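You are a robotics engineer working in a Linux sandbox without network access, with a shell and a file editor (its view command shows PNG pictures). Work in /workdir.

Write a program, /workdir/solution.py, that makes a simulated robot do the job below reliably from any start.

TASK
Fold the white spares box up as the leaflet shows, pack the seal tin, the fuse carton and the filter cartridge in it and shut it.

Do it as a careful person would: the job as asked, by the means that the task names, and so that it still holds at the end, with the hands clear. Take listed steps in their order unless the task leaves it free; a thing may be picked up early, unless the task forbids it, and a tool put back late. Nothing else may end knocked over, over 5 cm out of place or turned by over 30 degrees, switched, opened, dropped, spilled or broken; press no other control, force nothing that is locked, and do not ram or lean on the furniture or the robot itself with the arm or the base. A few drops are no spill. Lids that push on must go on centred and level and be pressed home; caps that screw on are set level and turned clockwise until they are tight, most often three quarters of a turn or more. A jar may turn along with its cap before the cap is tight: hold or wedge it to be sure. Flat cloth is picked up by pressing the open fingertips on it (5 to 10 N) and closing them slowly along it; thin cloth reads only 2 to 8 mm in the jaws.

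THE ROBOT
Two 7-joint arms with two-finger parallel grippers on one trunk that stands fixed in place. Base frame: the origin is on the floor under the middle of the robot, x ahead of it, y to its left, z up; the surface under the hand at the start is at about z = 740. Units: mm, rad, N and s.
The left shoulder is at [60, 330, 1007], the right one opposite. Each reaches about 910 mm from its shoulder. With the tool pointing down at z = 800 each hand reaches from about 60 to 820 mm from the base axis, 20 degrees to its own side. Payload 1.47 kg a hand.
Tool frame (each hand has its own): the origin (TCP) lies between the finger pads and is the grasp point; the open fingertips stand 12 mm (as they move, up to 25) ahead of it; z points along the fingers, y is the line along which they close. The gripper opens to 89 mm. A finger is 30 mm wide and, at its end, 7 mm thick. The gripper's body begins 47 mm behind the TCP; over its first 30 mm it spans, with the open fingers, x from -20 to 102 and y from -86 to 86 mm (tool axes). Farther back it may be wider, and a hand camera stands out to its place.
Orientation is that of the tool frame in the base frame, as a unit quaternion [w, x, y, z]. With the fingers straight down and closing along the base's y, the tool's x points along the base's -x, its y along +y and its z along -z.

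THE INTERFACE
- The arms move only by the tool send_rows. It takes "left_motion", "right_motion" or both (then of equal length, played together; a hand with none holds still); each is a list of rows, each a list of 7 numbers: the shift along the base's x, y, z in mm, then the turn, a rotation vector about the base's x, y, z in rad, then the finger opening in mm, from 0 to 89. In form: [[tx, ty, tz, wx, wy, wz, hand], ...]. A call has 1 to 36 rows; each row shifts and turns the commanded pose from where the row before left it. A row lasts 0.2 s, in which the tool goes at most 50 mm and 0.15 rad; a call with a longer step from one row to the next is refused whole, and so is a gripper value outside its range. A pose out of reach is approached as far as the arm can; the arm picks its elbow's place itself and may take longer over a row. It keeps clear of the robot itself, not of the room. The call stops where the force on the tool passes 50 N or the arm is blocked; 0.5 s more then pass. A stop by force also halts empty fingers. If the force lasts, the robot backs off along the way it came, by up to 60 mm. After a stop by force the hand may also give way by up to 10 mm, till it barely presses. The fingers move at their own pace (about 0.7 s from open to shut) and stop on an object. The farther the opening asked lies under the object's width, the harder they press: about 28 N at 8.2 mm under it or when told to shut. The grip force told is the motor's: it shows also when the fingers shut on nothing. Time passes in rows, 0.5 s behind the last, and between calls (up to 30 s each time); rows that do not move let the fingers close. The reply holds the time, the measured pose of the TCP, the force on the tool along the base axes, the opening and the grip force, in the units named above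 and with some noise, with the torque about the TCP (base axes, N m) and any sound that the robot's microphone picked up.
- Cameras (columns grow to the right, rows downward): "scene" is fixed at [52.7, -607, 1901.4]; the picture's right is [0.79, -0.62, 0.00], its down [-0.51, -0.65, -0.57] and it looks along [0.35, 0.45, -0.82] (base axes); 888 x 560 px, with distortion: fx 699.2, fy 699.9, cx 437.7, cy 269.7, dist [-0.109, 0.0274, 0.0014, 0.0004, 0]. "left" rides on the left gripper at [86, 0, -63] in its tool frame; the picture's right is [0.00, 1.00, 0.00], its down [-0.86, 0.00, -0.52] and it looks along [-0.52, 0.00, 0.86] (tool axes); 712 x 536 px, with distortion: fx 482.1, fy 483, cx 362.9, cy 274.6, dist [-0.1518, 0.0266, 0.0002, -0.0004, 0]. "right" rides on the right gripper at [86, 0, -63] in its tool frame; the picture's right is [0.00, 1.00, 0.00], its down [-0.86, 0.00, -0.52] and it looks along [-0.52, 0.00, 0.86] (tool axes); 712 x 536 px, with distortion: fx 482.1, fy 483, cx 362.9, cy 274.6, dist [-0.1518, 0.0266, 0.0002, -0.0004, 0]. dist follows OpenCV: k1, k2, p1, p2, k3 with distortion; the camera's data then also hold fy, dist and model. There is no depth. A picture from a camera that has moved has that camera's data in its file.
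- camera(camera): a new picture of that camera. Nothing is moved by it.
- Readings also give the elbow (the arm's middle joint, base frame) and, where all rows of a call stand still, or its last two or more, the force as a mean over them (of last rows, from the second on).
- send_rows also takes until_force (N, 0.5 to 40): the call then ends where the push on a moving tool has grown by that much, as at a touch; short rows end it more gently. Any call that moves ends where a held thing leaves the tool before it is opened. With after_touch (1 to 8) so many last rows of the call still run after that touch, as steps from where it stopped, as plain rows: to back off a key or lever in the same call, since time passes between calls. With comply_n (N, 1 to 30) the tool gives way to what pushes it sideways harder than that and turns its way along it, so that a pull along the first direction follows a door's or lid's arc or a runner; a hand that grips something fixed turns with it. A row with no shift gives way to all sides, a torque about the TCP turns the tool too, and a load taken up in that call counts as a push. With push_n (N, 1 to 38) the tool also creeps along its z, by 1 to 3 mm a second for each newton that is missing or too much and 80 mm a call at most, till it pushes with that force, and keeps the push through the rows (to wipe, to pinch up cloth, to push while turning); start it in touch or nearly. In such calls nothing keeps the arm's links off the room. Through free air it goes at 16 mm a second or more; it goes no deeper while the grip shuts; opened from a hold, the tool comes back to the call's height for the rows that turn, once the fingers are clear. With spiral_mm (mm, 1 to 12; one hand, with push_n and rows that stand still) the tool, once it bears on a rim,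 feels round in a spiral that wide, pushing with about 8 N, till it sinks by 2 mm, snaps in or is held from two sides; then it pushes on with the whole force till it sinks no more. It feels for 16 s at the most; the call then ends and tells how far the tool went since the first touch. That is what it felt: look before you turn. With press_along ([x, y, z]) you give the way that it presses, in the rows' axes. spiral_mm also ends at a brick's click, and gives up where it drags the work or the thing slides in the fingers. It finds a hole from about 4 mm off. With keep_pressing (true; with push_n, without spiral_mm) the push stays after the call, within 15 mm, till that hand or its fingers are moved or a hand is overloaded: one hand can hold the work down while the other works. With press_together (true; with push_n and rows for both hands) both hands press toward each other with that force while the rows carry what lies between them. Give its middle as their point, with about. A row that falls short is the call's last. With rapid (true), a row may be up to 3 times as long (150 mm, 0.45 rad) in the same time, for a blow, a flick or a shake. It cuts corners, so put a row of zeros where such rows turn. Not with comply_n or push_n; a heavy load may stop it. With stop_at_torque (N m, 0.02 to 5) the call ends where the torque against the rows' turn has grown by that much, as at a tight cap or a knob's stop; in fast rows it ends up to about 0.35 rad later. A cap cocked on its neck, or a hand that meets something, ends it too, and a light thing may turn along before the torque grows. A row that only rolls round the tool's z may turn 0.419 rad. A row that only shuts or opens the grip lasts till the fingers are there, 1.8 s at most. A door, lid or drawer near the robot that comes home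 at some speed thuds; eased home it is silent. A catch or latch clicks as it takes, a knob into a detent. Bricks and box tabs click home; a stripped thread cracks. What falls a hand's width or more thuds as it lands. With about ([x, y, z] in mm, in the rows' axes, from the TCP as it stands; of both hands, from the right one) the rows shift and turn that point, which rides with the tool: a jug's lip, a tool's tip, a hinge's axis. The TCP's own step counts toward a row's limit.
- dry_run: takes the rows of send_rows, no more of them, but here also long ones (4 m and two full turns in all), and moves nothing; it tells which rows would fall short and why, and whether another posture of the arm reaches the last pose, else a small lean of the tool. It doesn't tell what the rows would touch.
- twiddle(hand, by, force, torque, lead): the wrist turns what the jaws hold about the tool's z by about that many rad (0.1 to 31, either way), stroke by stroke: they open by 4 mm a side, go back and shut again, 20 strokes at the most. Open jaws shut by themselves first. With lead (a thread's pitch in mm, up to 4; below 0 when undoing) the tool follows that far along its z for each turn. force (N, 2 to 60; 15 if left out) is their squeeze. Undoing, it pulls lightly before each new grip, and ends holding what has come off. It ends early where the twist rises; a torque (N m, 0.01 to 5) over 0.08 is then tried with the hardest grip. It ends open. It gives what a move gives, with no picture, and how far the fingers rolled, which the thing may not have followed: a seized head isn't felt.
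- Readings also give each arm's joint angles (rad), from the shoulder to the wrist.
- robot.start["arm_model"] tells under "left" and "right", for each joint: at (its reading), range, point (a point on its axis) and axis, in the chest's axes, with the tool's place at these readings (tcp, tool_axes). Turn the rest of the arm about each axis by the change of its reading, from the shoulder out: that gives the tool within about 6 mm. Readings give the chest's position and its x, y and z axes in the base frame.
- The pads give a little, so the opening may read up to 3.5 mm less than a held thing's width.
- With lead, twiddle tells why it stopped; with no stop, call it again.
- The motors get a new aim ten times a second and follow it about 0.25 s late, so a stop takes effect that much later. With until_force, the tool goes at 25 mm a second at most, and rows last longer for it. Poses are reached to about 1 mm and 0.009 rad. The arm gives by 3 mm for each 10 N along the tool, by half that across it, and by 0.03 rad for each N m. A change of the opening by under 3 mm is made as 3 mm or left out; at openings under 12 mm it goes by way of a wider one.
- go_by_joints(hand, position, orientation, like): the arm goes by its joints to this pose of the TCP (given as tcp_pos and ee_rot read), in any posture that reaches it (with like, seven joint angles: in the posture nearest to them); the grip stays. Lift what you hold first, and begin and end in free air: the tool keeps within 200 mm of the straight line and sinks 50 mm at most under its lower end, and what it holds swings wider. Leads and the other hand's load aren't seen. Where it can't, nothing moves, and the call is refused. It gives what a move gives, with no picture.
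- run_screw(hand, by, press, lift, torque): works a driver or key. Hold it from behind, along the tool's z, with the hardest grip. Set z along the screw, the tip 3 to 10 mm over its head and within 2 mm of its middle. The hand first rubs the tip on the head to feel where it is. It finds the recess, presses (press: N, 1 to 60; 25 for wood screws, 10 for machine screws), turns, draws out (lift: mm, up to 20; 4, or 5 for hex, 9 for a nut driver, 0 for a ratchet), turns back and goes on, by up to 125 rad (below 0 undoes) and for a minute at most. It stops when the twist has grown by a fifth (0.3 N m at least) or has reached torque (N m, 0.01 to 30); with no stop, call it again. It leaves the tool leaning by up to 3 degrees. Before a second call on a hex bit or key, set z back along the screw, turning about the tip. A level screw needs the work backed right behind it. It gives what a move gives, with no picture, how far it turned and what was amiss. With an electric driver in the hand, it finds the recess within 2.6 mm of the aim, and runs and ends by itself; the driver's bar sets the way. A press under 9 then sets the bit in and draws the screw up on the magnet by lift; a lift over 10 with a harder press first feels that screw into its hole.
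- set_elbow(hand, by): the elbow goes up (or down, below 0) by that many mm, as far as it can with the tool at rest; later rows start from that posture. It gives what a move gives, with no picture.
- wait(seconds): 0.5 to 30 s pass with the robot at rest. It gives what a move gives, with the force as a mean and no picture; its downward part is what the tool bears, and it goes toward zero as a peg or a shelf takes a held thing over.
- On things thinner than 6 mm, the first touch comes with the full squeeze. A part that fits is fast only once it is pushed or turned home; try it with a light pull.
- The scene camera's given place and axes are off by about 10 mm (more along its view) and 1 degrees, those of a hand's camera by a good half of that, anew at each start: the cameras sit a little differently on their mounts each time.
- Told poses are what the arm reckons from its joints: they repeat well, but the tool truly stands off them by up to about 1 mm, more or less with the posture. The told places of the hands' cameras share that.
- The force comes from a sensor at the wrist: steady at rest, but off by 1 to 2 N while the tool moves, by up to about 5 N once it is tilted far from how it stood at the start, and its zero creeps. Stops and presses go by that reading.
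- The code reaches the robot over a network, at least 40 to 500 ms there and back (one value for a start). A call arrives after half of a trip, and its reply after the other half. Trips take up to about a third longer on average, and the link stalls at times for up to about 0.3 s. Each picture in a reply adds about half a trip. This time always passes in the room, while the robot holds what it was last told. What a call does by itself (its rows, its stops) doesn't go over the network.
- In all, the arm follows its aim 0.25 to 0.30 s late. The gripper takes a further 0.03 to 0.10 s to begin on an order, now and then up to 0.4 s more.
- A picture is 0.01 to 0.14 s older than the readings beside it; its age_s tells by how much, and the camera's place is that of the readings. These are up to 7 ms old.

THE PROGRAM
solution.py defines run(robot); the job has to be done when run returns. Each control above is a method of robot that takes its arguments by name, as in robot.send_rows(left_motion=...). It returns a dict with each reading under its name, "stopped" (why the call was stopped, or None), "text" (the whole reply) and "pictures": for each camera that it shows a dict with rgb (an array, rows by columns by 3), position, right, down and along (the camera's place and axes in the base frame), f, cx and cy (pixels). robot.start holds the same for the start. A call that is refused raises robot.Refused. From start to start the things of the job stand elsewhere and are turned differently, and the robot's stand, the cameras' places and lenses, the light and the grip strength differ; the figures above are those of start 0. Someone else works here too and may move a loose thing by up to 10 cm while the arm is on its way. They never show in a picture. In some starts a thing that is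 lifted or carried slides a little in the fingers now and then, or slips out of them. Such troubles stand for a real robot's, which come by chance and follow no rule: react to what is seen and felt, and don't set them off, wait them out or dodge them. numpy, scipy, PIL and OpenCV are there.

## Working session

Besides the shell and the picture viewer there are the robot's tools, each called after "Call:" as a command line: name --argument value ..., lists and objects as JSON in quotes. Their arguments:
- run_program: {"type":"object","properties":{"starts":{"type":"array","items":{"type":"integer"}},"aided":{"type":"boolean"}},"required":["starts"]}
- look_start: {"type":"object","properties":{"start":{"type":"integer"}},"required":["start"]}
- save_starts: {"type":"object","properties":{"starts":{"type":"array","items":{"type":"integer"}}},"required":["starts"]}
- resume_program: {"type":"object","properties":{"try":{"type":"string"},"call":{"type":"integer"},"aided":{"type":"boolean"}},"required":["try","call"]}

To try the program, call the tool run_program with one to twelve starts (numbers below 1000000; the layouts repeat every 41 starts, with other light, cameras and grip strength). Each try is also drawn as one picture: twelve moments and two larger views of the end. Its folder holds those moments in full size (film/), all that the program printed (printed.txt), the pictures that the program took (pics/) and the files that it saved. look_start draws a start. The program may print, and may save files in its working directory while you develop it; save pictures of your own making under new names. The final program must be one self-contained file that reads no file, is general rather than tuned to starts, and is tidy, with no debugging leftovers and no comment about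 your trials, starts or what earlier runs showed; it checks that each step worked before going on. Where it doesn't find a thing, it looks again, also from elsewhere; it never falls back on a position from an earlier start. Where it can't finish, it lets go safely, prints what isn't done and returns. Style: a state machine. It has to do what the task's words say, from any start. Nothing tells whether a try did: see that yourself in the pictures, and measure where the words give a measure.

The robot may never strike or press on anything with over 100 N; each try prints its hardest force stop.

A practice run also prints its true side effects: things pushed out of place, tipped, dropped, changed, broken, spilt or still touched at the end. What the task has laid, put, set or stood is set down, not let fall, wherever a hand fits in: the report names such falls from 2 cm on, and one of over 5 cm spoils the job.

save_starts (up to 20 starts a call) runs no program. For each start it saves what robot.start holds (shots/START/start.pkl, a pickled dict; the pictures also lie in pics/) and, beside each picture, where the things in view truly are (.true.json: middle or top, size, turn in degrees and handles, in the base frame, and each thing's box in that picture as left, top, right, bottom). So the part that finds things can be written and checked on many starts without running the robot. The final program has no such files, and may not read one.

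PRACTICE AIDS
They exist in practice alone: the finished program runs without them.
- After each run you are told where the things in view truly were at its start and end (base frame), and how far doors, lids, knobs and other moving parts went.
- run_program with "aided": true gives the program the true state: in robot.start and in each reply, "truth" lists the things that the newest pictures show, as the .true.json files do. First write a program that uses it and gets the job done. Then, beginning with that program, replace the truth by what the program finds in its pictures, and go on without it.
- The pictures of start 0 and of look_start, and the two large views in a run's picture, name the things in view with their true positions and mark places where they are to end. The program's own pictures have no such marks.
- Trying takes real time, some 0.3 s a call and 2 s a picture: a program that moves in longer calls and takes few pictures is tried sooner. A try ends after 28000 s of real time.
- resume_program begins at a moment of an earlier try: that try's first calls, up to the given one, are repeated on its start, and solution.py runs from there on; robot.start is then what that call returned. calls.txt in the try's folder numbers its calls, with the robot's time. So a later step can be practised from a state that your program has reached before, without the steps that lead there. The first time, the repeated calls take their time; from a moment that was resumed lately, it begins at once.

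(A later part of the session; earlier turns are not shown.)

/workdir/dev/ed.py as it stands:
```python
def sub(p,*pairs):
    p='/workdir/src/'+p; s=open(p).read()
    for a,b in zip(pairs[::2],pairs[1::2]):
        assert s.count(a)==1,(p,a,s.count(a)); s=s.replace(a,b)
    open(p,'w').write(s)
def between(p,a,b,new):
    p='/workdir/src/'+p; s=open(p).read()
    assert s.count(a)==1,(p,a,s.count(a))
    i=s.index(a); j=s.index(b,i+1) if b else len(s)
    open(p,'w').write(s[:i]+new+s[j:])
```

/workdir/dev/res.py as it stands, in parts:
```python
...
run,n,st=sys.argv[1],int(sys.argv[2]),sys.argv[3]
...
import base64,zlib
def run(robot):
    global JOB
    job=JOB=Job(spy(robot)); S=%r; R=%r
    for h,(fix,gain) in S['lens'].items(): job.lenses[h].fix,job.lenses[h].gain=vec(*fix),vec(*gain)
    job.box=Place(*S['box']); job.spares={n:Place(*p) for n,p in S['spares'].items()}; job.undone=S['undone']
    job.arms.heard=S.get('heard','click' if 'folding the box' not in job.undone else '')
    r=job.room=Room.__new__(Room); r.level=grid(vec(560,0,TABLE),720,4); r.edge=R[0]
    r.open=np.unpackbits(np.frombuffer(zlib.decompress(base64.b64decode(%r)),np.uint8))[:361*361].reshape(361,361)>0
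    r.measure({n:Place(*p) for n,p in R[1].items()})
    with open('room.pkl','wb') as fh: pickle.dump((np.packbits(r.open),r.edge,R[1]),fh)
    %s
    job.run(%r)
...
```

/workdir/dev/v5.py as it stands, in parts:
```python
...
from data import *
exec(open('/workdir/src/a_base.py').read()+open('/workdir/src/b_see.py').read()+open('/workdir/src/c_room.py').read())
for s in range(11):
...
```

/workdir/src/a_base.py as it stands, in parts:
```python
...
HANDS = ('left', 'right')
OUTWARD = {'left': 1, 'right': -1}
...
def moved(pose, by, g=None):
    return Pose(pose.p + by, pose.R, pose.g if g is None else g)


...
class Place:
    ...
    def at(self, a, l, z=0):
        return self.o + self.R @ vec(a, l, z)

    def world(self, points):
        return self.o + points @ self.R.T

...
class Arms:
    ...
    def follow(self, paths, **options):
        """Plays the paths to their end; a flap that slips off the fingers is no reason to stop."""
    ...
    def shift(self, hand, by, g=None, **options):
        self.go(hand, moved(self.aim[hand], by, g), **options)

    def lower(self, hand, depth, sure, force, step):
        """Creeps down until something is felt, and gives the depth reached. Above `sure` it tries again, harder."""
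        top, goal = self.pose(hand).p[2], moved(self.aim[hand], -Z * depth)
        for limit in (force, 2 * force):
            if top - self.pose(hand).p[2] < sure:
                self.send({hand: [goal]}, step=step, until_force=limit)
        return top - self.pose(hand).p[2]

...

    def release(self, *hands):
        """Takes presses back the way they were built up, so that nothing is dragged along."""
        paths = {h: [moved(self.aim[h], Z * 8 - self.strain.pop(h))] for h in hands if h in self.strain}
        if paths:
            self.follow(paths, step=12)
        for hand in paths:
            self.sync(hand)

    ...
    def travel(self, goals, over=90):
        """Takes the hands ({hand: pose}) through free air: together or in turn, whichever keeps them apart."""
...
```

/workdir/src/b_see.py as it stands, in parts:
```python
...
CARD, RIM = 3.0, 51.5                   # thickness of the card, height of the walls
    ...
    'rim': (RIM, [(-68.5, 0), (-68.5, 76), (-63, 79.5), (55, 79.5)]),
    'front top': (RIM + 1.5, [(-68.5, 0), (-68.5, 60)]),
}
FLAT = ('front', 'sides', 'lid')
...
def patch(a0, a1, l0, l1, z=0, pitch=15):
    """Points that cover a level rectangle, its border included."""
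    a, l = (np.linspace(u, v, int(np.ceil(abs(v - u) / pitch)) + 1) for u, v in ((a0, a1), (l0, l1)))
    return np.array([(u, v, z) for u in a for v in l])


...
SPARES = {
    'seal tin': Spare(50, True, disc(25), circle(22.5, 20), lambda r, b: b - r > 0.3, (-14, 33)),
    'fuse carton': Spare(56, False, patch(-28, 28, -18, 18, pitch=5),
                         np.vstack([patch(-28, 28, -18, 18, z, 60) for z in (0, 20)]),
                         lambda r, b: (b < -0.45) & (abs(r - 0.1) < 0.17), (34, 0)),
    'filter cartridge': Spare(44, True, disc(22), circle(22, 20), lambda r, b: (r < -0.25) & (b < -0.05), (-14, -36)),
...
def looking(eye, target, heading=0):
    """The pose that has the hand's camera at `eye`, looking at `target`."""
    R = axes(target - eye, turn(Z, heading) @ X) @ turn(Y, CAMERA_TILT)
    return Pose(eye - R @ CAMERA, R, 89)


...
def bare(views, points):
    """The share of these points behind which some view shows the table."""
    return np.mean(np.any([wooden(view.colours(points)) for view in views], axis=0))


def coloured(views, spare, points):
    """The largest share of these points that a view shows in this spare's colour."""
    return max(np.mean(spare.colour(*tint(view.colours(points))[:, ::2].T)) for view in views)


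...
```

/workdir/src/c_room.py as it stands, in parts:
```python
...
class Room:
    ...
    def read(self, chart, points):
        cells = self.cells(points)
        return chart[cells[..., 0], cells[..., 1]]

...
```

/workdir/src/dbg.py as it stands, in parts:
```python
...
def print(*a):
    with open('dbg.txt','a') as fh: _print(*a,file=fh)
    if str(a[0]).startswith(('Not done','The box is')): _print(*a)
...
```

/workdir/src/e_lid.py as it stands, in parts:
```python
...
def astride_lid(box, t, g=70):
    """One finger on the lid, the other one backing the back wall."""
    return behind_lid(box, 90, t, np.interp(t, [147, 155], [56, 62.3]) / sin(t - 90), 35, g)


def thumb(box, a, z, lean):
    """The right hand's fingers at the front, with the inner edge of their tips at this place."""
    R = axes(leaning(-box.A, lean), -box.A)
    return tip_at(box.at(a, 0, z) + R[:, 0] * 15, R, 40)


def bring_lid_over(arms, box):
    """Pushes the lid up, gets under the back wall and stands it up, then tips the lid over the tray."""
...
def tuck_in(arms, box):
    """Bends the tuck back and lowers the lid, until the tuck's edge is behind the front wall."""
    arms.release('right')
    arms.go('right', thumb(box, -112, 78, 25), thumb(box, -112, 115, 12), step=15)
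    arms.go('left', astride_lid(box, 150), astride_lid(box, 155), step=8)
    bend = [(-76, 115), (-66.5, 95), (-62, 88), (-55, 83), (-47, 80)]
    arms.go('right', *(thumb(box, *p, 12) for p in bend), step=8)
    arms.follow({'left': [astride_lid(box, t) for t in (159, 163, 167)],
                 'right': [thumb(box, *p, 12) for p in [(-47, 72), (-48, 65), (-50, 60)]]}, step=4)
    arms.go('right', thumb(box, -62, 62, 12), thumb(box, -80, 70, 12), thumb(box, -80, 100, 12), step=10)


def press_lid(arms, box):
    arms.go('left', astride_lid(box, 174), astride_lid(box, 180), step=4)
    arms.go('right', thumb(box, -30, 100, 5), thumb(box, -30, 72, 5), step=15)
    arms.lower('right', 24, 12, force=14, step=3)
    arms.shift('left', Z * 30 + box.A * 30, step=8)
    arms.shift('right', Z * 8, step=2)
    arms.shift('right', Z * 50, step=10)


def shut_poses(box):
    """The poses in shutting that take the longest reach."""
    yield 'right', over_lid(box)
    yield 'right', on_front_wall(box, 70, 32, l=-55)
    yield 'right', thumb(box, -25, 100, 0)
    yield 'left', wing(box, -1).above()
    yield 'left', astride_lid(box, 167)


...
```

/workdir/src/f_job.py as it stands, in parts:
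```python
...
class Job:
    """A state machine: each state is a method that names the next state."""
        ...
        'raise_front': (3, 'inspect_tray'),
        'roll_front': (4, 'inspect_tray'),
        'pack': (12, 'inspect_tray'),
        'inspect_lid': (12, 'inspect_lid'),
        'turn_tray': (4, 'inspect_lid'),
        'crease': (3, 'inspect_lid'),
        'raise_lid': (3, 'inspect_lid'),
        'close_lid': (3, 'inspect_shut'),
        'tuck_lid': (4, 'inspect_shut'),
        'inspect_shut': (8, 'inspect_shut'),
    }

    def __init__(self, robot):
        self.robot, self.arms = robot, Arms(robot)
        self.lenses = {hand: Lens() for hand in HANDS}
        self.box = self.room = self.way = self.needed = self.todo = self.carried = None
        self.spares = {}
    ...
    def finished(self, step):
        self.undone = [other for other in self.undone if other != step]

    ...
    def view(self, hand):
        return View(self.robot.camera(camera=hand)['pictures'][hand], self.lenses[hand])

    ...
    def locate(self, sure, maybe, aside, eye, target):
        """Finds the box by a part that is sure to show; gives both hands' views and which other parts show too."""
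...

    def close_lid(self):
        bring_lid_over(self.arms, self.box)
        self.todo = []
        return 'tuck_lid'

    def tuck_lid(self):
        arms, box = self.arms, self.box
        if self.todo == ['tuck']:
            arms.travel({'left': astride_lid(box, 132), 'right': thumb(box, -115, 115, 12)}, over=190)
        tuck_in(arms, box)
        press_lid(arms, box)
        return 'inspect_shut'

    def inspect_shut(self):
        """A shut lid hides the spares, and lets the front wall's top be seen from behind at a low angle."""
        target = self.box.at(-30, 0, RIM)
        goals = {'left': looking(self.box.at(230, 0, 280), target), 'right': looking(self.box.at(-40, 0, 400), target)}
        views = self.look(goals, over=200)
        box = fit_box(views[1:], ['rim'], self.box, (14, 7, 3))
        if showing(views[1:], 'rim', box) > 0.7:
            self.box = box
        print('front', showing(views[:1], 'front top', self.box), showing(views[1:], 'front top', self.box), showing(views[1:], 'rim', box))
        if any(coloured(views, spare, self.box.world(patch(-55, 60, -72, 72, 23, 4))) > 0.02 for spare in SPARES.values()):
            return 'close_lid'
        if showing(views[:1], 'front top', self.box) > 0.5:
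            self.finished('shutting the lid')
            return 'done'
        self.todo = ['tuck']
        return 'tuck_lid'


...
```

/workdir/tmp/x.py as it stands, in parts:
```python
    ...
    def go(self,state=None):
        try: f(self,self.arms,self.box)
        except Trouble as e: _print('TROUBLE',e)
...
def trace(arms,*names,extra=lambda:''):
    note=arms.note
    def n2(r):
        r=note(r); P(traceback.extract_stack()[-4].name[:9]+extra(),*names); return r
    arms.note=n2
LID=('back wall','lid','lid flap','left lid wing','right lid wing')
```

```bash
cd /workdir && cut -c1-200 runs/060_start4/dbg.txt | sed 's/LLW=\([0-9.]*\) RLW=\([0-9.]*\)/W=\1,\2/' | tail -n +10
```

```text
#11 release BW=90.5 L=56.4 LF=48.9 W=88.4,89.4 |l 45.1,0.5,66.8 f=0,0,2 w70.3 |r -71.4,0.5,58.7 f=0,0,-1 w40.8 box 0.5,-2.2,0.6 tilt 0 
#12 release BW=90.3 L=54.1 LF=41.4 W=88.4,89.4 |l 46.2,-0.5,68.6 f=2,-0,4 w70.3 |r -69.4,-4.8,72.6 f=-1,1,-1 w40.0 box 0.5,-3.2,0.6 tilt 0 
#13 go BW=90.5 L=55.6 LF=40.3 W=88.4,89.4 |l 45.4,0.7,67.3 f=0,-0,2 w70.3 |r -125.6,-0.3,111.4 f=-0,-0,-1 w39.6 box -0.5,-3.2,0.6 tilt 0 
#14 go BW=90.5 L=62.9 LF=40.3 W=88.4,89.4 |l 38.4,0.3,59.9 f=1,-1,2 w70.3 |r -125.3,-0.7,111.7 f=0,0,-1 w39.6 box -3.5,-3.3,0.6 tilt 0 
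#15 go BW=85.1 L=71.8 LF=102.6 W=88.4,89.4 |l 40.5,0.7,58.9 f=4,0,-0 w70.8 |r -62.5,-0.3,77.0 f=-4,-0,1 w39.6 box -0.5,-3.2,-0.4 tilt 0 
#16 tuck_in BW=86.3 L=80.3 LF=103.6 W=88.4,89.4 |l 40.4,-0.7,47.1 f=5,1,4 w71.2 |r -64.6,-0.3,56.7 f=-3,-1,-0 w39.6 box 0.5,-3.2,-0.4 tilt 0 
#17 go BW=86.3 L=80.4 LF=93.7 W=88.4,89.4 |l 38.2,0.0,46.6 f=1,-1,2 w70.8 |r -94.1,0.7,96.3 f=0,-0,-1 w39.6 box -1.5,-2.2,-0.4 tilt 0 
#18 go BW=87.3 L=89.8 LF=89.4 W=88.4,89.0 |l 37.3,0.8,35.5 f=0,-0,2 w70.8 |r -93.6,0.5,96.4 f=0,-0,-1 w39.6 box -1.5,-2.2,-0.4 tilt 0 
#19 go BW=87.5 L=92.4 LF=87.3 W=88.4,88.9 |l 37.4,0.5,32.5 f=-1,0,4 w70.8 |r -93.6,0.6,96.4 f=0,-0,-1 w39.6 box -1.5,-2.2,-0.4 tilt 0 
#20 go BW=87.6 L=93.6 LF=86.1 W=88.4,88.9 |l 37.9,0.2,31.1 f=-1,0,3 w70.8 |r -43.8,1.2,70.4 f=-0,-0,-0 w39.6 box -0.5,-3.2,-0.4 tilt 0 
#21 press_lid BW=87.6 L=94.8 LF=83.4 W=88.4,88.9 |l 38.2,-0.0,30.2 f=-1,-0,2 w70.3 |r -43.1,0.2,49.8 f=-0,1,6 w40.0 box -0.5,-3.2,-0.4 tilt 0 
#22 go BW=87.7 L=95.4 LF=82.9 W=88.4,88.9 |l 68.9,-0.2,59.9 f=0,-0,-0 w70.0 |r -43.2,0.1,48.5 f=0,0,4 w40.0 box -0.5,-3.2,-0.4 tilt 0 
#23 go BW=87.7 L=95.4 LF=82.9 W=88.4,88.9 |l 68.5,-0.4,59.9 f=0,-0,-0 w70.0 |r -43.9,0.5,54.0 f=0,-0,-0 w39.6 box -0.5,-3.2,-0.4 tilt 0 
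#24 go BW=87.7 L=95.4 LF=82.9 W=88.4,88.8 |l 68.5,-0.4,59.9 f=-0,-0,-0 w70.0 |r -43.8,0.7,104.0 f=0,0,-1 w39.6 box -0.5,-3.2,-0.4 tilt 0 
#25 travel BW=87.7 L=95.4 LF=82.9 W=88.4,88.8 |l 147.5,35.1,208.5 f=-0,0,0 w87.1 |r -36.2,35.8,291.4 f=0,-0,-1 w88.8 box -0.5,-3.2,-0.4 tilt 0 
#26 inspect_s BW=87.7 L=95.4 LF=82.9 W=88.4,88.8 |l 148.0,35.1,207.8 f=0,0,1 w87.1 |r -36.2,35.8,291.4 f=0,0,-1 w88.8 box -0.5,-3.2,-0.4 tilt 0 
#27 inspect_s BW=87.7 L=95.4 LF=82.9 W=88.4,88.8 |l 147.9,34.8,208.0 f=0,-0,0 w87.1 |r -37.0,34.7,291.2 f=1,-0,-1 w88.8 box -0.5,-3.2,-0.4 tilt 0 
front 0.0 1.0 0.8108108108108109
inspect_shut #29 t688 err 2,1,-0.2 BW=88 FW=90 IW=100 LBE=90 LFE=91 LLW=88 LS=90 lid=95 LF=83 RBE=90 RFE=90 RLW=89 RS=90 WT=81 @461,-8,89
#30 go BW=87.7 L=95.4 LF=82.9 W=88.4,88.8 |l 147.3,41.5,208.0 f=0,-0,0 w87.1 |r -37.4,39.4,291.1 f=1,-0,-1 w88.8 box -0.6,1.8,0.2 tilt 0 
```

View /workdir/runs/060_start4/film.png

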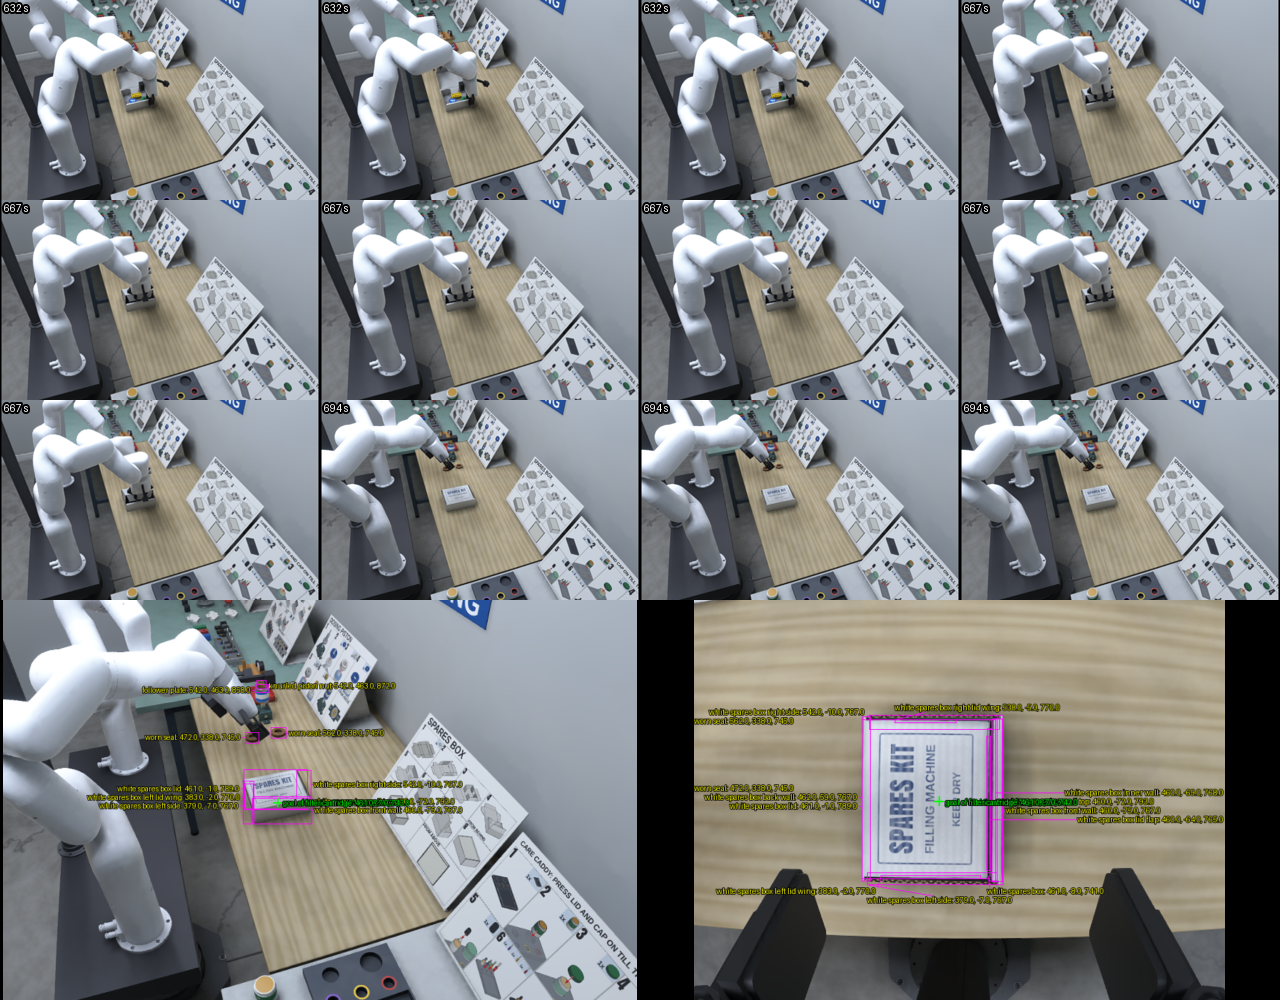

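```bash
cd /workdir && python - <<'E'
import cv2,glob,numpy as np
fs=sorted(glob.glob('/workdir/runs/060_start4/pics/*.png'))
print(fs)
cv2.imwrite('/workdir/tmp/a.png',np.hstack([cv2.imread(f) for f in fs[-2:]]))
E
sed -n 110,260p src/b_see.py
```

```text
['/workdir/runs/060_start4/pics/414_left.png', '/workdir/runs/060_start4/pics/433_left.png', '/workdir/runs/060_start4/pics/434_right.png']
    def __init__(self, picture, lens):
        self.lens = lens
        self.focal, self.centre = vec(picture['f'], picture['fy']), vec(picture['cx'], picture['cy'])
        self.dist = vec(*picture['dist'])
        self.told = vec(*picture['position']), axes(picture['along'], vec(*picture['right']))
        rgb = np.asarray(picture['rgb'], np.float32)
        if lens.gain is None:
            upper = cv2.blur(rgb, (5, 5))[:len(rgb) * 2 // 3].reshape(-1, 3)
            warm = warmth(upper)
            low, high = np.percentile(warm, [60, 85])
            lens.gain = np.exp(WOOD - np.median(tint(upper[(warm >= low) & (warm <= high)]), axis=0))
        self.rgb = np.maximum((rgb + 20) * lens.gain - 20, 0).astype(np.float32)

    def camera(self, fix=None):
        fix = self.lens.fix if fix is None else fix
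        p, R = self.told
        return p + R @ fix[:3], R @ Rotation.from_rotvec(fix[3:]).as_matrix()

    def sights(self, points):
        """The ways to these points, in the camera's axes."""
        p, R = self.camera()
        local = (points - p) @ R
        return local / np.maximum(local[..., 2:], 1e-3)

    def colours(self, points):
        """The colours in which these points show; not a number where the picture ends."""
        x, y, _ = np.moveaxis(np.clip(self.sights(points), -2, 2), -1, 0)
        k1, k2, p1, p2, k3 = self.dist
        r2 = x * x + y * y
        radial = 1 + r2 * (k1 + r2 * (k2 + r2 * k3))
        u = self.focal[0] * (x * radial + 2 * p1 * x * y + p2 * (r2 + 2 * x * x)) + self.centre[0]
        v = self.focal[1] * (y * radial + 2 * p2 * x * y + p1 * (r2 + 2 * y * y)) + self.centre[1]
        u[r2 > 1.7] = -9
        u, v = (w.reshape(len(w), -1).astype(np.float32) for w in (u, v))
        return cv2.remap(self.rgb, u, v, cv2.INTER_LINEAR, borderValue=(np.nan,) * 3).reshape(points.shape)

    def edges(self, box, points, normals, reach):
        """Which points of an outline have an edge from card to wood within `reach`, and the sights to it."""
        steps = np.arange(-reach - 3, reach + 3.1, 0.5)
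        across = normals[:, None, None] * steps[:, None, None]
        along = np.cross(Z, normals)[:, None, None] * np.arange(-2, 3)[:, None]
        rgb = self.colours(box.world(points[:, None, None] + across + along)).mean(axis=2)
        warm, blue = warmth(rgb), rgb[..., 2]
        drop = np.nan_to_num(-gaussian_filter1d(blue, 1.5, axis=1, order=1, truncate=2.7)[:, 6:-6])
        card = (warm[:, :-12] < 0.4) & (blue[:, :-12] > 0.4 * np.median(self.rgb[::8, ::8, 2]))
        best = np.argmax(drop * (card & (warm[:, 12:] > 0.55)), axis=1)
        facing = np.sum((box.local(self.camera()[0]) - points) * normals, axis=1) > 0
        found = np.flatnonzero((best > 0) & (best < drop.shape[1] - 1) & ~(facing & (points[:, 2] > CARD)))
        before, peak, after = (drop[found, best[found] + i] for i in (-1, 0, 1))
        between = np.clip((before - after) / (2 * (before - 2 * peak + after) - 1e-9), -1, 1)
        offset = steps[6:][best[found]] + 0.5 * between
        return found, self.sights(box.world(points[found] + normals[found] * offset[:, None]))

    def spares(self, spare, middle, half, floor=0):
        """All patches near `middle` that have this spare's colour and shape, as (misfit, place)."""
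        pitch = 1 if half < 200 else 2
        level = grid(vec(*middle[:2], TABLE + floor + 20), half, pitch)
        red, _, blue = np.moveaxis(tint(self.colours(level)), -1, 0)
        mask = spare.colour(red, blue).astype(np.uint8)
        for operation, size in ((cv2.MORPH_CLOSE, 3), (cv2.MORPH_OPEN, 3)):
            mask = cv2.morphologyEx(mask, operation, np.ones((size, size), np.uint8))
        eye, ways = self.camera()[0], circle(1)
        for contour in cv2.findContours(mask, cv2.RETR_EXTERNAL, cv2.CHAIN_APPROX_SIMPLE)[0]:
            if not 700 < cv2.contourArea(cv2.convexHull(contour)) * pitch ** 2 < 4500:
                continue
            rim = level[contour[:, 0, 1], contour[:, 0, 0]]
            extent, centre = (rim @ ways.T).max(axis=0) + pitch / 2, rim.mean(axis=0)
            for deg in [0] if spare.round else range(0, 180, 2):
                rays = Place(*centre[:2], deg).world(spare.face) + Z * floor - eye
                gap = extent - ((eye + rays * (centre[2] - eye[2]) / rays[:, 2:]) @ ways.T).max(axis=0)
                shift = 2 * gap @ ways / len(ways)
                yield np.sqrt(np.mean((gap - ways @ shift) ** 2)), Place(*(centre + shift)[:2], deg)


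def bare(views, points):
    """The share of these points behind which some view shows the table."""
    return np.mean(np.any([wooden(view.colours(points)) for view in views], axis=0))


def coloured(views, spare, points):
    """The largest share of these points that a view shows in this spare's colour."""
    return max(np.mean(spare.colour(*tint(view.colours(points))[:, ::2].T)) for view in views)


def shifted(view, parts, box):
    """Whether the table shows, from above and clear of the side walls, where these parts are thought to lie."""
    points, normals = outline(parts)
    inside = points - normals * 7
    rays = box.local(view.camera()[0]) - inside
    a, l, _ = abs(inside + rays * RIM / rays[:, 2:]).T
    clear = (rays[:, 2] > np.linalg.norm(rays, axis=1) * cos(55)) & ((a > 135) | (l < 65))
    return np.sum(wooden(view.colours(box.world(inside))) & clear) > 7


def match_box(views, parts, middle, half, turns):
    """The place where card inside the outline and wood outside it fit best, to some 5 mm."""
    pitch, margin = 4, 300
    points, normals = outline(parts)
    level = grid(middle + Z * points[0, 2], half + margin, pitch)
    wood = sum(np.nan_to_num(warmth(view.colours(level)).clip(0, 1) - 0.5) for view in views).astype(np.float32)
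    best = -np.inf, None
    for deg in turns:
        stamp = np.zeros((2 * margin // pitch + 1,) * 2, np.float32)
        for depth in (-12, -8, -4, 4, 8, 12):
            cells = np.rint(((points + normals * depth) @ turn(Z, deg).T + margin) / pitch).astype(int)
            np.add.at(stamp, (cells[:, 0], cells[:, 1]), np.sign(depth))
        _, score, _, (col, row) = cv2.minMaxLoc(cv2.matchTemplate(wood, stamp, cv2.TM_CCORR))
        if score > best[0]:
            best = score, Place(middle[0] - half + row * pitch, middle[1] - half + col * pitch, wrap(deg))
    return best[1]


def fit_box(views, parts, box, reaches=(10, 5, 3), lenses=()):
    """Fits the place, and the mounts of `lenses`, to the edges of these parts."""
    points, normals = outline(parts)

    def misfits(x):
        fixes = {lens: x[3 + 6 * i:9 + 6 * i] for i, lens in enumerate(lenses)}
        gaps = []
        for view, (found, sights) in zip(views, edges):
            p, R = view.camera(fixes.get(view.lens))
            rays = sights @ R.T
            hits = p + rays * (TABLE + points[found, 2:] - p[2]) / rays[:, 2:]
            gaps.append(np.sum((Place(*x[:3]).local(hits) - points[found]) * normals[found], axis=1))
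        return np.concatenate(gaps)

    x = np.concatenate([[*box.o[:2], box.deg], *(lens.fix for lens in lenses)])
    prior = np.concatenate([x[:3], np.zeros(len(x) - 3)])
    spread = np.concatenate([[30, 30, 10], *([3, 3, 5, 0.007, 0.007, 0.007] for _ in lenses)])
    for reach in reaches:
        edges = [view.edges(Place(*x[:3]), points, normals, reach) for view in views]
        x = least_squares(lambda x: np.concatenate([misfits(x), (x - prior) / spread]), x, x_scale=spread,
                          loss='soft_l1', f_scale=0.7).x
        for i, lens in enumerate(lenses):
            lens.fix = x[3 + 6 * i:9 + 6 * i]
    return Place(x[0], x[1], wrap(x[2]))


def showing(views, part, box):
    """The share of a part's outline that has an edge in some view."""
    points, normals = outline([part])
    return len({i for view in views for i in view.edges(box, points, normals, 3)[0]}) / len(points)
```

View /workdir/tmp/a.png

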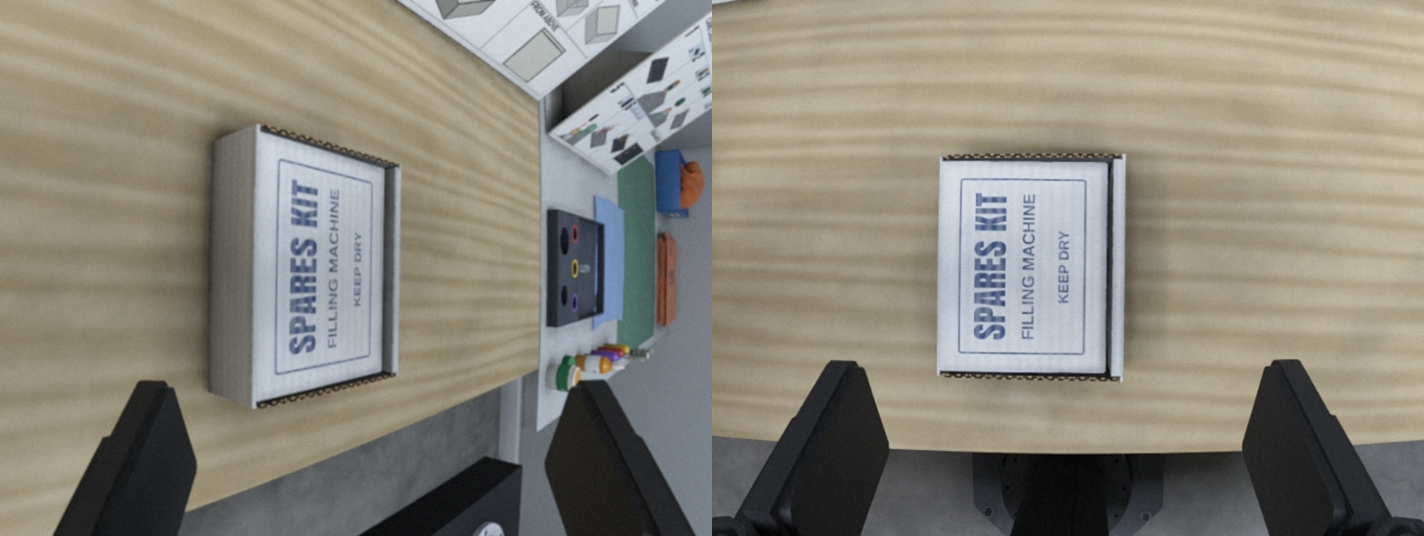

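View /workdir/tmp/leaf.png

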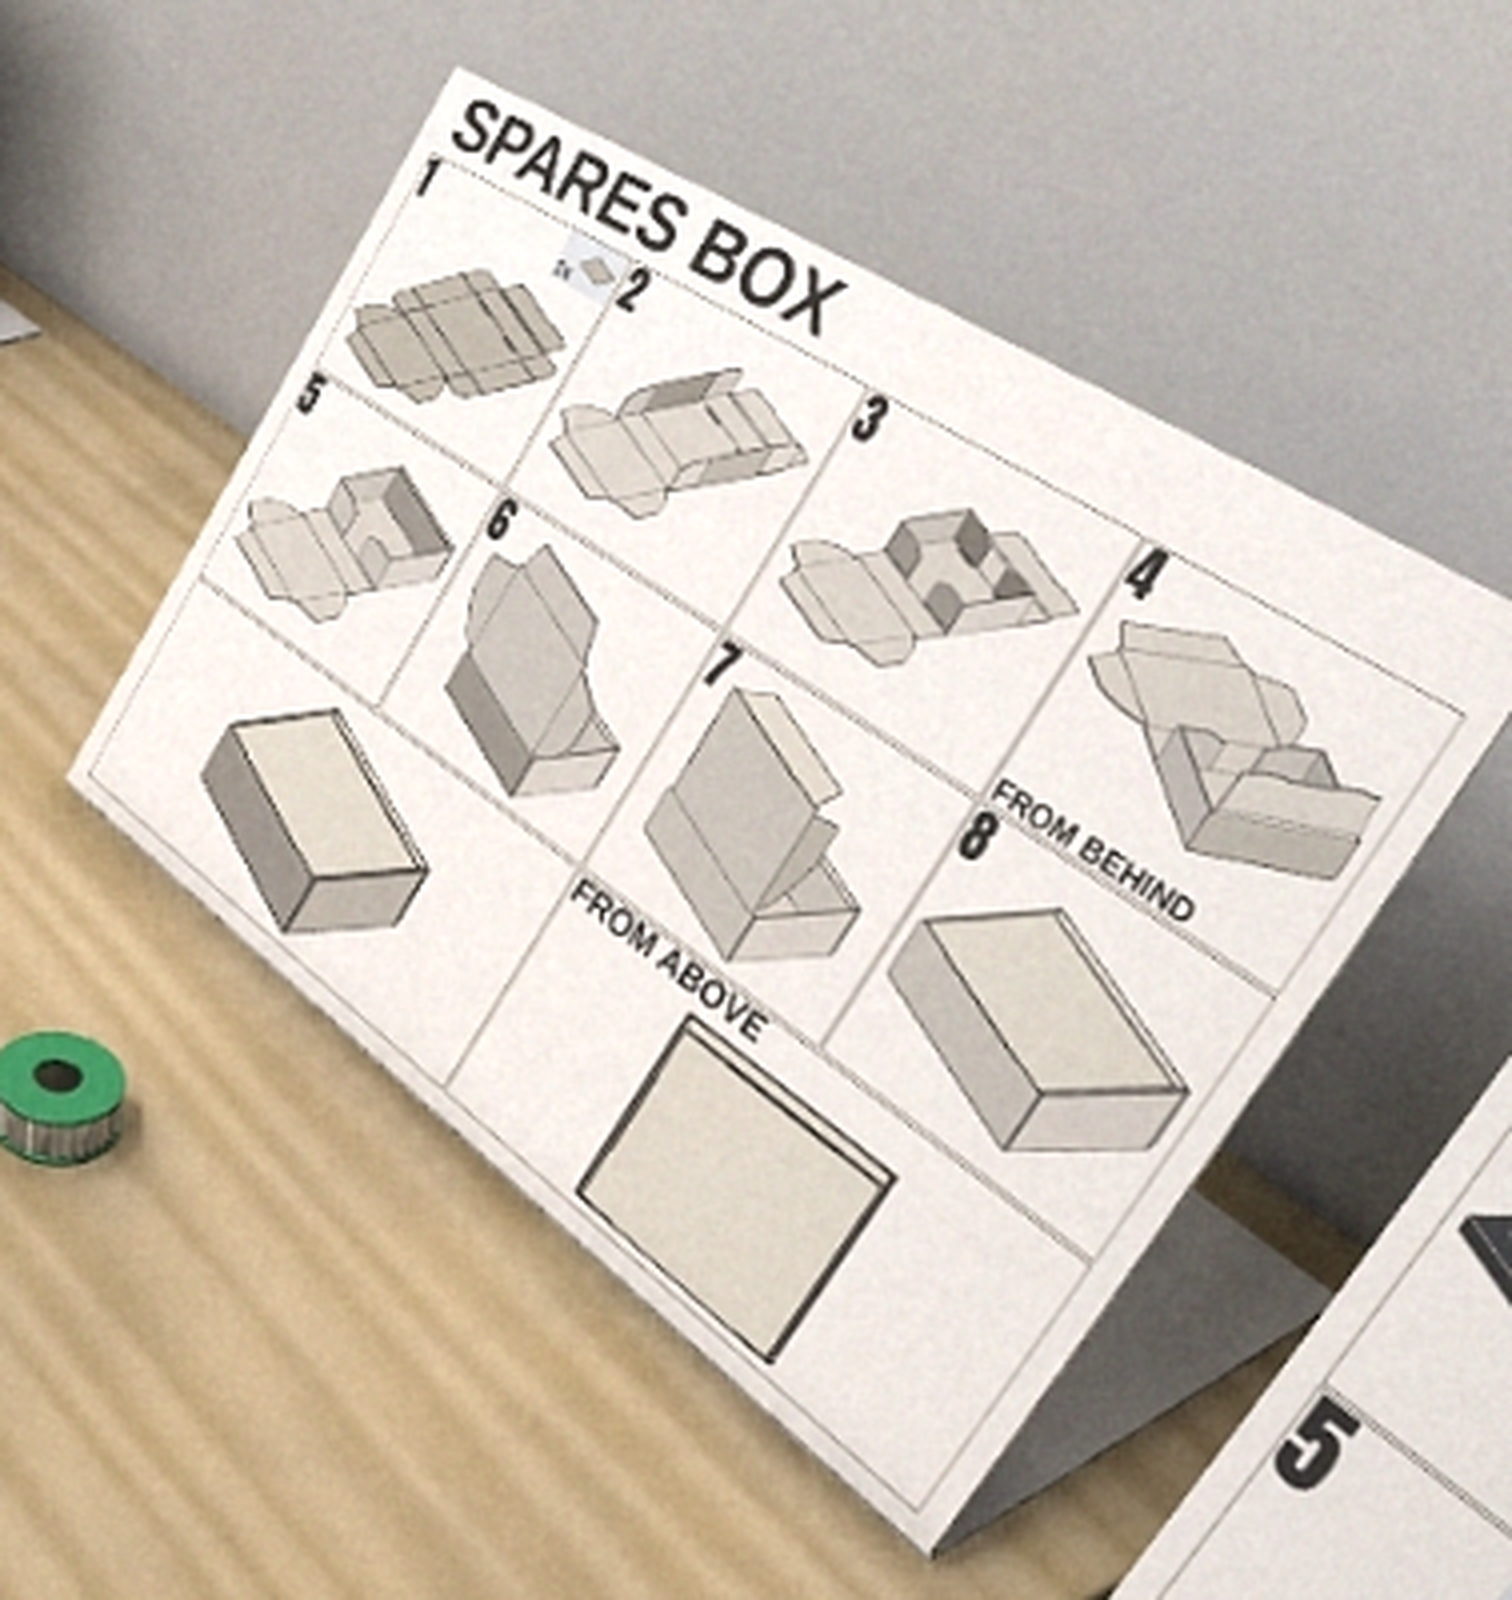

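```bash
cd /workdir && python - <<'E'
exec(open('/workdir/dev/ed.py').read())
sub('a_base.py','''    def release(self, *hands):
        """Takes presses back the way they were built up, so that nothing is dragged along."""
        paths = {h: [moved(self.aim[h], Z * 8 - self.strain.pop(h))] for h in hands if h in self.strain}''','''    def release(self, *hands, aside=0):
        """Takes presses back the way they were built up, so that nothing is dragged along."""
        paths = {h: [moved(self.aim[h], Z * 8 + aside - self.strain.pop(h))] for h in hands if h in self.strain}''')
sub('e_lid.py','''    arms.release('right')
    arms.go('right', thumb(box, -112, 78, 25)''','''    arms.release('right', aside=-box.A * 14)
    arms.go('right', thumb(box, -112, 78, 25)''')
between('e_lid.py','def press_lid','def shut_poses','''def press_lid(arms, box):
    """Takes the lid nearly down, and presses it flush with the front wall."""
    arms.go('left', astride_lid(box, 172), astride_lid(box, 175), step=4)
    arms.go('right', thumb(box, -42, 100, 0), thumb(box, -42, 72, 0), step=15)
    arms.lower('right', 24, 14, force=12, step=3)
    arms.shift('left', Z * 30 + box.A * 30, step=8)
    arms.shift('right', Z * 10, step=3)
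    arms.follow({hand: [moved(arms.aim[hand], Z * 130 + Y * 40 * OUTWARD[hand])] for hand in HANDS}, step=25)


''')
between('f_job.py','    def close_lid','def run(robot)','''    def close_lid(self):
        bring_lid_over(self.arms, self.box)
        return 'tuck_lid'

    def catch_lid(self):
        """Gets back to a lid that has stayed part of the way down."""
        astride = astride_lid(self.box, 147)
        self.arms.travel({'left': moved(astride, -astride.R[:, 2] * 50), 'right': thumb(self.box, -112, 78, 25)}, over=190)
        self.arms.go('left', astride, step=8)
        return 'tuck_lid'

    def tuck_lid(self):
        tuck_in(self.arms, self.box)
        press_lid(self.arms, self.box)
        return 'inspect_shut'

    def inspect_shut(self):
        """A shut lid hides the spares from above, and does not hide the table before the box from behind."""
        views, _ = self.locate('rim', (), 130, -60, 0)
        box = self.box
        if any(coloured(views, spare, box.world(patch(-55, 60, -72, 72, 23, 4))) > 0.02 for spare in SPARES.values()):
            return 'close_lid'
        self.arms.travel({'left': looking(box.at(230, 0, 280), box.at(-30, 0, RIM))}, over=200)
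        if bare([self.view('left')], box.world(patch(-77, -75, -60, 60, 54, 5))) < 0.5:
            return 'catch_lid'
        self.finished('shutting the lid')
        return 'done'


''')
sub('f_job.py',"""        'tuck_lid': (4, 'inspect_shut'),""","""        'catch_lid': (2, 'inspect_shut'),
        'tuck_lid': (5, 'inspect_shut'),""")
sub('b_see.py',"""    'front top': (RIM + 1.5, [(-68.5, 0), (-68.5, 60)]),\n""","")
sub('e_lid.py',"yield 'right', thumb(box, -25, 100, 0)","yield 'right', thumb(box, -42, 100, 0)")
E
cat > tmp/e.py <<'E'
_r=Job.run
def _go(self,state):
    trace(self.arms,*LID); _r(self,state)
Job.run=_go
E
ls runs/059_start4; grep -c . runs/059_start4/calls.txt; X="tmp/x.py tmp/e.py" python dev/res.py 051_start2 310 close_lid; cat src/c_room.py
```

```text
calls.txt
dbg.txt
film
film.png
log.pkl
pics
printed.txt
room.pkl
solution.py
state_028.pkl
384


# ---------------------------------------------------------------- room on the table

# What the box and the fingers take up at the table's level, and what the hands take up above it.
BLANK = outline(FLAT, 14)[0]
TRAY = np.vstack([outline(['lid'], 14)[0], outline(['rim'], 14)[0]])
LID_ROOM = [patch(120, 225, -120, 120), patch(225, 280, -72, 72)]
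FOLD_LOW = np.vstack([patch(-195, -120, -80, 80), patch(-135, 135, -142, 142), patch(-25, 25, -160, 160), *LID_ROOM])
FOLD_HIGH = patch(-200, 220, -240, 240, pitch=25)
SHUT_LOW = np.vstack([patch(-90, 120, -90, 90), patch(165, 215, -148, 148), patch(280, 305, -25, 25), *LID_ROOM])
SHUT_HIGH = np.vstack([patch(-250, 300, -190, 190, pitch=25), patch(300, 400, -110, 110, pitch=25)])
PIVOT = vec(52, 0, 0)                   # the middle of the blank


def spread(points, places):
    """Where the points of a thing lie for each (x, y, deg) of an array of places."""
    x, y, deg = np.moveaxis(np.asarray(places, float)[..., None], -2, 0)
    a, l = points[:, 0], points[:, 1]
    return np.stack([x + a * cos(deg) - l * sin(deg), y + a * sin(deg) + l * cos(deg)], axis=-1)


def numbers(place):
    return vec(*place.o[:2], place.deg)


def gap(points, others):
    """The least distance, seen from above, between two sets of points."""
    return cKDTree(others[:, :2]).query(points[..., :2])[0].min(axis=-1)


def in_way(points, spares, margin=8):
    """For each spare, whether it lies among the points."""
    return np.array([np.linalg.norm(points - place.o[:2], axis=-1).min(axis=-1)
                     < np.linalg.norm(SPARES[name].body, axis=1).max() + margin for name, place in spares.items()])


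class Room:
    """A map of the table top, which tells how far it is to the things that have to be left alone."""

    PITCH = 4

    def __init__(self, views, box):
        self.level = grid(vec(560, 0, TABLE), 720, self.PITCH)
        self.open = np.any([wooden(view.colours(self.level)) for view in views], axis=0)
        self.edge = self.level[np.argmax(self.open.sum(axis=1) * self.PITCH > 250), 0, 0]
        half = [vec(a, l, 0) for part in FLAT for a, l in HALF_OUTLINE[part][1]]
        corners = self.cells(box.world(np.vstack([half, half[::-1] * vec(1, -1, 1)])))
        blank = cv2.fillPoly(np.zeros(self.open.shape, np.uint8), [corners[:, ::-1].astype(np.int32)], 1)
        self.open |= cv2.dilate(blank, np.ones((3, 3), np.uint8)) > 0
        self.to_any = self.to_tall = None

    def cells(self, points):
        return np.rint((points[..., :2] - self.level[0, 0, :2]) / self.PITCH).astype(int).clip(0, len(self.level) - 1)

    def read(self, chart, points):
        cells = self.cells(points)
        return chart[cells[..., 0], cells[..., 1]]

    def on_table(self, place):
        return np.mean(self.read(self.open, place.world(circle(45)))) > 0.4

    def measure(self, spares):
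        """Sorts what else stands on the table: small things are taken to be low, all others to be tall."""
        ahead = self.level[..., 0]
        free = self.open | ((ahead > 185) & (ahead < self.edge + 12))
        for place in spares.values():
            free |= np.linalg.norm(self.level - place.o, axis=-1) < 42
        _, labels, stats, _ = cv2.connectedComponentsWithStats((~free).astype(np.uint8))
        area = stats[labels, cv2.CC_STAT_AREA] * self.PITCH ** 2 * ~free
        self.to_any, self.to_tall = (
            self.PITCH * (distance_transform_edt(area <= least) - distance_transform_edt(area > least))
            for least in (500, 3500))

    def crowding(self, low, high=None, margin=14):
        """A cost that grows as low points come near anything, and high points near tall things."""
        cost = beyond(margin, self.read(self.to_any, low).min(axis=-1)) ** 2
        return cost if high is None else cost + beyond(0, self.read(self.to_tall, high).min(axis=-1)) ** 2 / 25

    def _choose(self, box, ideal, inset, low, high, poses, spares, slack):
        """The best place near `ideal` for a piece of work; the present one, if it is not much worse."""
        places = np.array([numbers(box), *((x, y, ideal[2]) for x in self.edge + np.arange(90, 260, 10)
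                                           for y in range(-200, 300, 10))])
        taken = spread(low, places)
        cost = self.crowding(taken, spread(high, places)) + 6 * in_way(taken, spares).sum(axis=0)
        cost += np.sum((wrap(places - ideal)[:, 2:] / 3) ** 2, axis=1)
        cost += np.sum(((places - ideal)[:, :2] / (25, 60)) ** 2, axis=1)
        cost += beyond(self.edge + inset, places[:, 0]) ** 2 / 4
        for hand, pose in poses(Place(0, 0, ideal[2])):
            cost += beyond(stretch(hand, moved(pose, places * (1, 1, 0))), 600) ** 2 / 40
        return box if cost[0] < cost.min() + slack else Place(*places[np.argmin(cost)])

    def place_to_fold(self, box, spares):
        ideal = vec(max(self.edge + 170, 440), np.clip(box.o[1], 40, 140), 0)
        return self._choose(box, ideal, 145, FOLD_LOW, FOLD_HIGH, fold_poses, spares, 12)

    def place_to_shut(self, box):
        return self._choose(box, vec(455, 20, 90), 130, SHUT_LOW, SHUT_HIGH, shut_poses, {}, 6)

    def way(self, start, goal, shape, spares):
        """Places that lead a shape to the goal: straight there, or by way of a spot where it turns."""
        first, last = (vec(*place.world(PIVOT)[:2], place.deg) for place in (start, goal))
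        last[2] = first[2] + wrap(last[2] - first[2])
        ends = [last] if abs(last[2] - first[2]) < 120 else [last, last - Z * 360 * np.sign(last[2] - first[2])]
        spots = patch(self.edge + 100, self.edge + 280, last[1] - 180, last[1] + 120, pitch=20)[:, :2]
        corners = np.array([np.linspace(first, last, 4)] + [[first, (*spot, first[2]), (*spot, end[2]), end]
                                                            for end in ends for spot in spots])
        legs = [np.linspace(corners[:, i], corners[:, i + 1], count + 1, axis=1)[:, 1:]
                for i, count in enumerate((10, 30, 10))]
        ways = np.concatenate([corners[:, :1], *legs], axis=1)
        length = np.linalg.norm(np.diff(ways, axis=1) * (1, 1, 2), axis=-1).sum(axis=1)
        ways[..., :2] = spread(-PIVOT[None], ways)[..., 0, :]
        taken = spread(shape, ways)
        cost = (self.crowding(taken) + beyond(self.edge + 85, ways[..., 0]) ** 2).mean(axis=1) * 5 + length / 25
        cost += 6 * in_way(taken.reshape(len(ways), -1, 2), spares).sum(axis=0)
        return [Place(*place) for place in ways[np.argmin(cost)]]

    def spot_aside(self, hand, name, spares, needed):
        """The nearest place for a spare where it is out of the way and easy to take again."""
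        spots = patch(self.edge + 50, self.edge + 380, -600, 600, pitch=10)[:, None, :2]
        others = np.array([place.o for other, place in spares.items() if other != name])
        cost = self.crowding(spots, margin=90) + beyond(60, gap(spots, needed)) ** 2 + beyond(95, gap(spots, others)) ** 2
        cost += beyond(np.linalg.norm(spots[:, 0] - SHOULDER[hand][:2], axis=1), 620) ** 2
        cost += np.linalg.norm(spots[:, 0] - spares[name].o[:2], axis=1) / 10
        return vec(*spots[np.argmin(cost), 0], TABLE)
```

Call:
resume_program --try "051_start2" --call 310 --aided true

```text
start 2: the program ran to its end; ended at 746 s after 86 calls; force stops 0; side effects: none; picture: runs/061_start2/film.png
truly, at the start (base frame, mm): white spares box middle [550.0, 147.0, 741.0], turned -99.0 degrees; seal tin middle [473.0, -130.0, 750.0], turned -126.0 degrees; white spares box inside top [551.0, 147.0, 743.0], turned -99.0 degrees; fuse carton middle [432.0, -51.0, 750.0], turned -22.0 degrees; filter cartridge middle [560.0, -172.0, 750.0], turned -38.0 degrees; white spares box front wall middle [459.0, 161.0, 741.0], turned to -0.0 degrees (shut 90.0, open 0.0); white spares box wall top middle [430.0, 165.0, 741.0], turned to -0.0 degrees (shut 90.0, open 0.0); white spares box inner wall middle [402.0, 170.0, 741.0], turned to -0.0 degrees (shut 90.0, open 0.0); white spares box right front ear middle [442.0, 55.0, 741.0], turned to -0.0 degrees (shut 90.0, open 0.0); white spares box left front ear middle [475.0, 267.0, 741.0], turned to -0.0 degrees (shut 90.0, open 0.0); white spares box right side middle [534.0, 41.0, 741.0], turned to -0.0 degrees (shut 90.0, open 0.0); white spares box left side middle [566.0, 253.0, 741.0],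 turned to -0.0 degrees (shut 90.0, open 0.0); white spares box back wall middle [641.0, 133.0, 741.0], turned to -0.0 degrees (shut 90.0, open 0.0); white spares box right back ear middle [624.0, 27.0, 741.0], turned to 0.0 degrees (shut 90.0, open 0.0); white spares box left back ear middle [657.0, 239.0, 741.0], turned to 0.0 degrees (shut 90.0, open 0.0); worn seal middle [422.0, 388.0, 745.0], turned 90.0 degrees
truly, at the end (base frame, mm): white spares box middle [461.0, 20.0, 741.0], turned 0.0 degrees; knurled piston nut middle [492.0, 513.0, 872.0], turned -90.0 degrees; follower plate middle [492.0, 513.0, 858.0], turned 90.0 degrees; new seal middle [492.0, 513.0, 847.0], turned 90.0 degrees; guide ring middle [492.0, 513.0, 834.0], turned 90.0 degrees; new seal middle [492.0, 513.0, 820.0], turned 90.0 degrees; worn seal middle [422.0, 388.0, 745.0], turned 90.0 degrees; grease tub middle [232.0, -520.0, 764.0], turned -90.0 degrees; worn seal middle [512.0, 388.0, 745.0], turned 90.0 degrees; care caddy middle [412.0, -645.0, 750.0], turned -90.0 degrees; oil bottle middle [232.0, -668.0, 785.0], turned -90.0 degrees; scrap tray middle [492.0, 653.0, 754.0], turned -90.0 degrees
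truly, parts that move: white spares box front wall turns from 90 (shut) to 0 (open) degrees: -0 at the start, -0.1 to 90.5 on the way, 89.5 at the end; white spares box wall top turns from 90 (shut) to 0 (open) degrees: -0 at the start, -0 to 97.9 on the way, 87.2 at the end; white spares box inner wall turns from 90 (shut) to 0 (open) degrees: -0 at the start, -0 to 109.5 on the way, 93.3 at the end; white spares box right front ear turns from 90 (shut) to 0 (open) degrees: -0 at the start, -23.7 to 155.1 on the way, 89.6 at the end; white spares box left front ear turns from 90 (shut) to 0 (open) degrees: -0 at the start, -26.1 to 153.4 on the way, 89.6 at the end; white spares box right side turns from 90 (shut) to 0 (open) degrees: -0 at the start, -0.1 to 145.7 on the way, 89.2 at the end; white spares box left side turns from 90 (shut) to 0 (open) degrees: -0 at the start, -0 to 146.5 on the way, 89.3 at the end; white spares box back wall turns from 90 (shut) to 0 (open) degrees: -0 at the start, -0.1 to 90.5 on the way, 87.5 at the end
Not done: shutting the lid.
```

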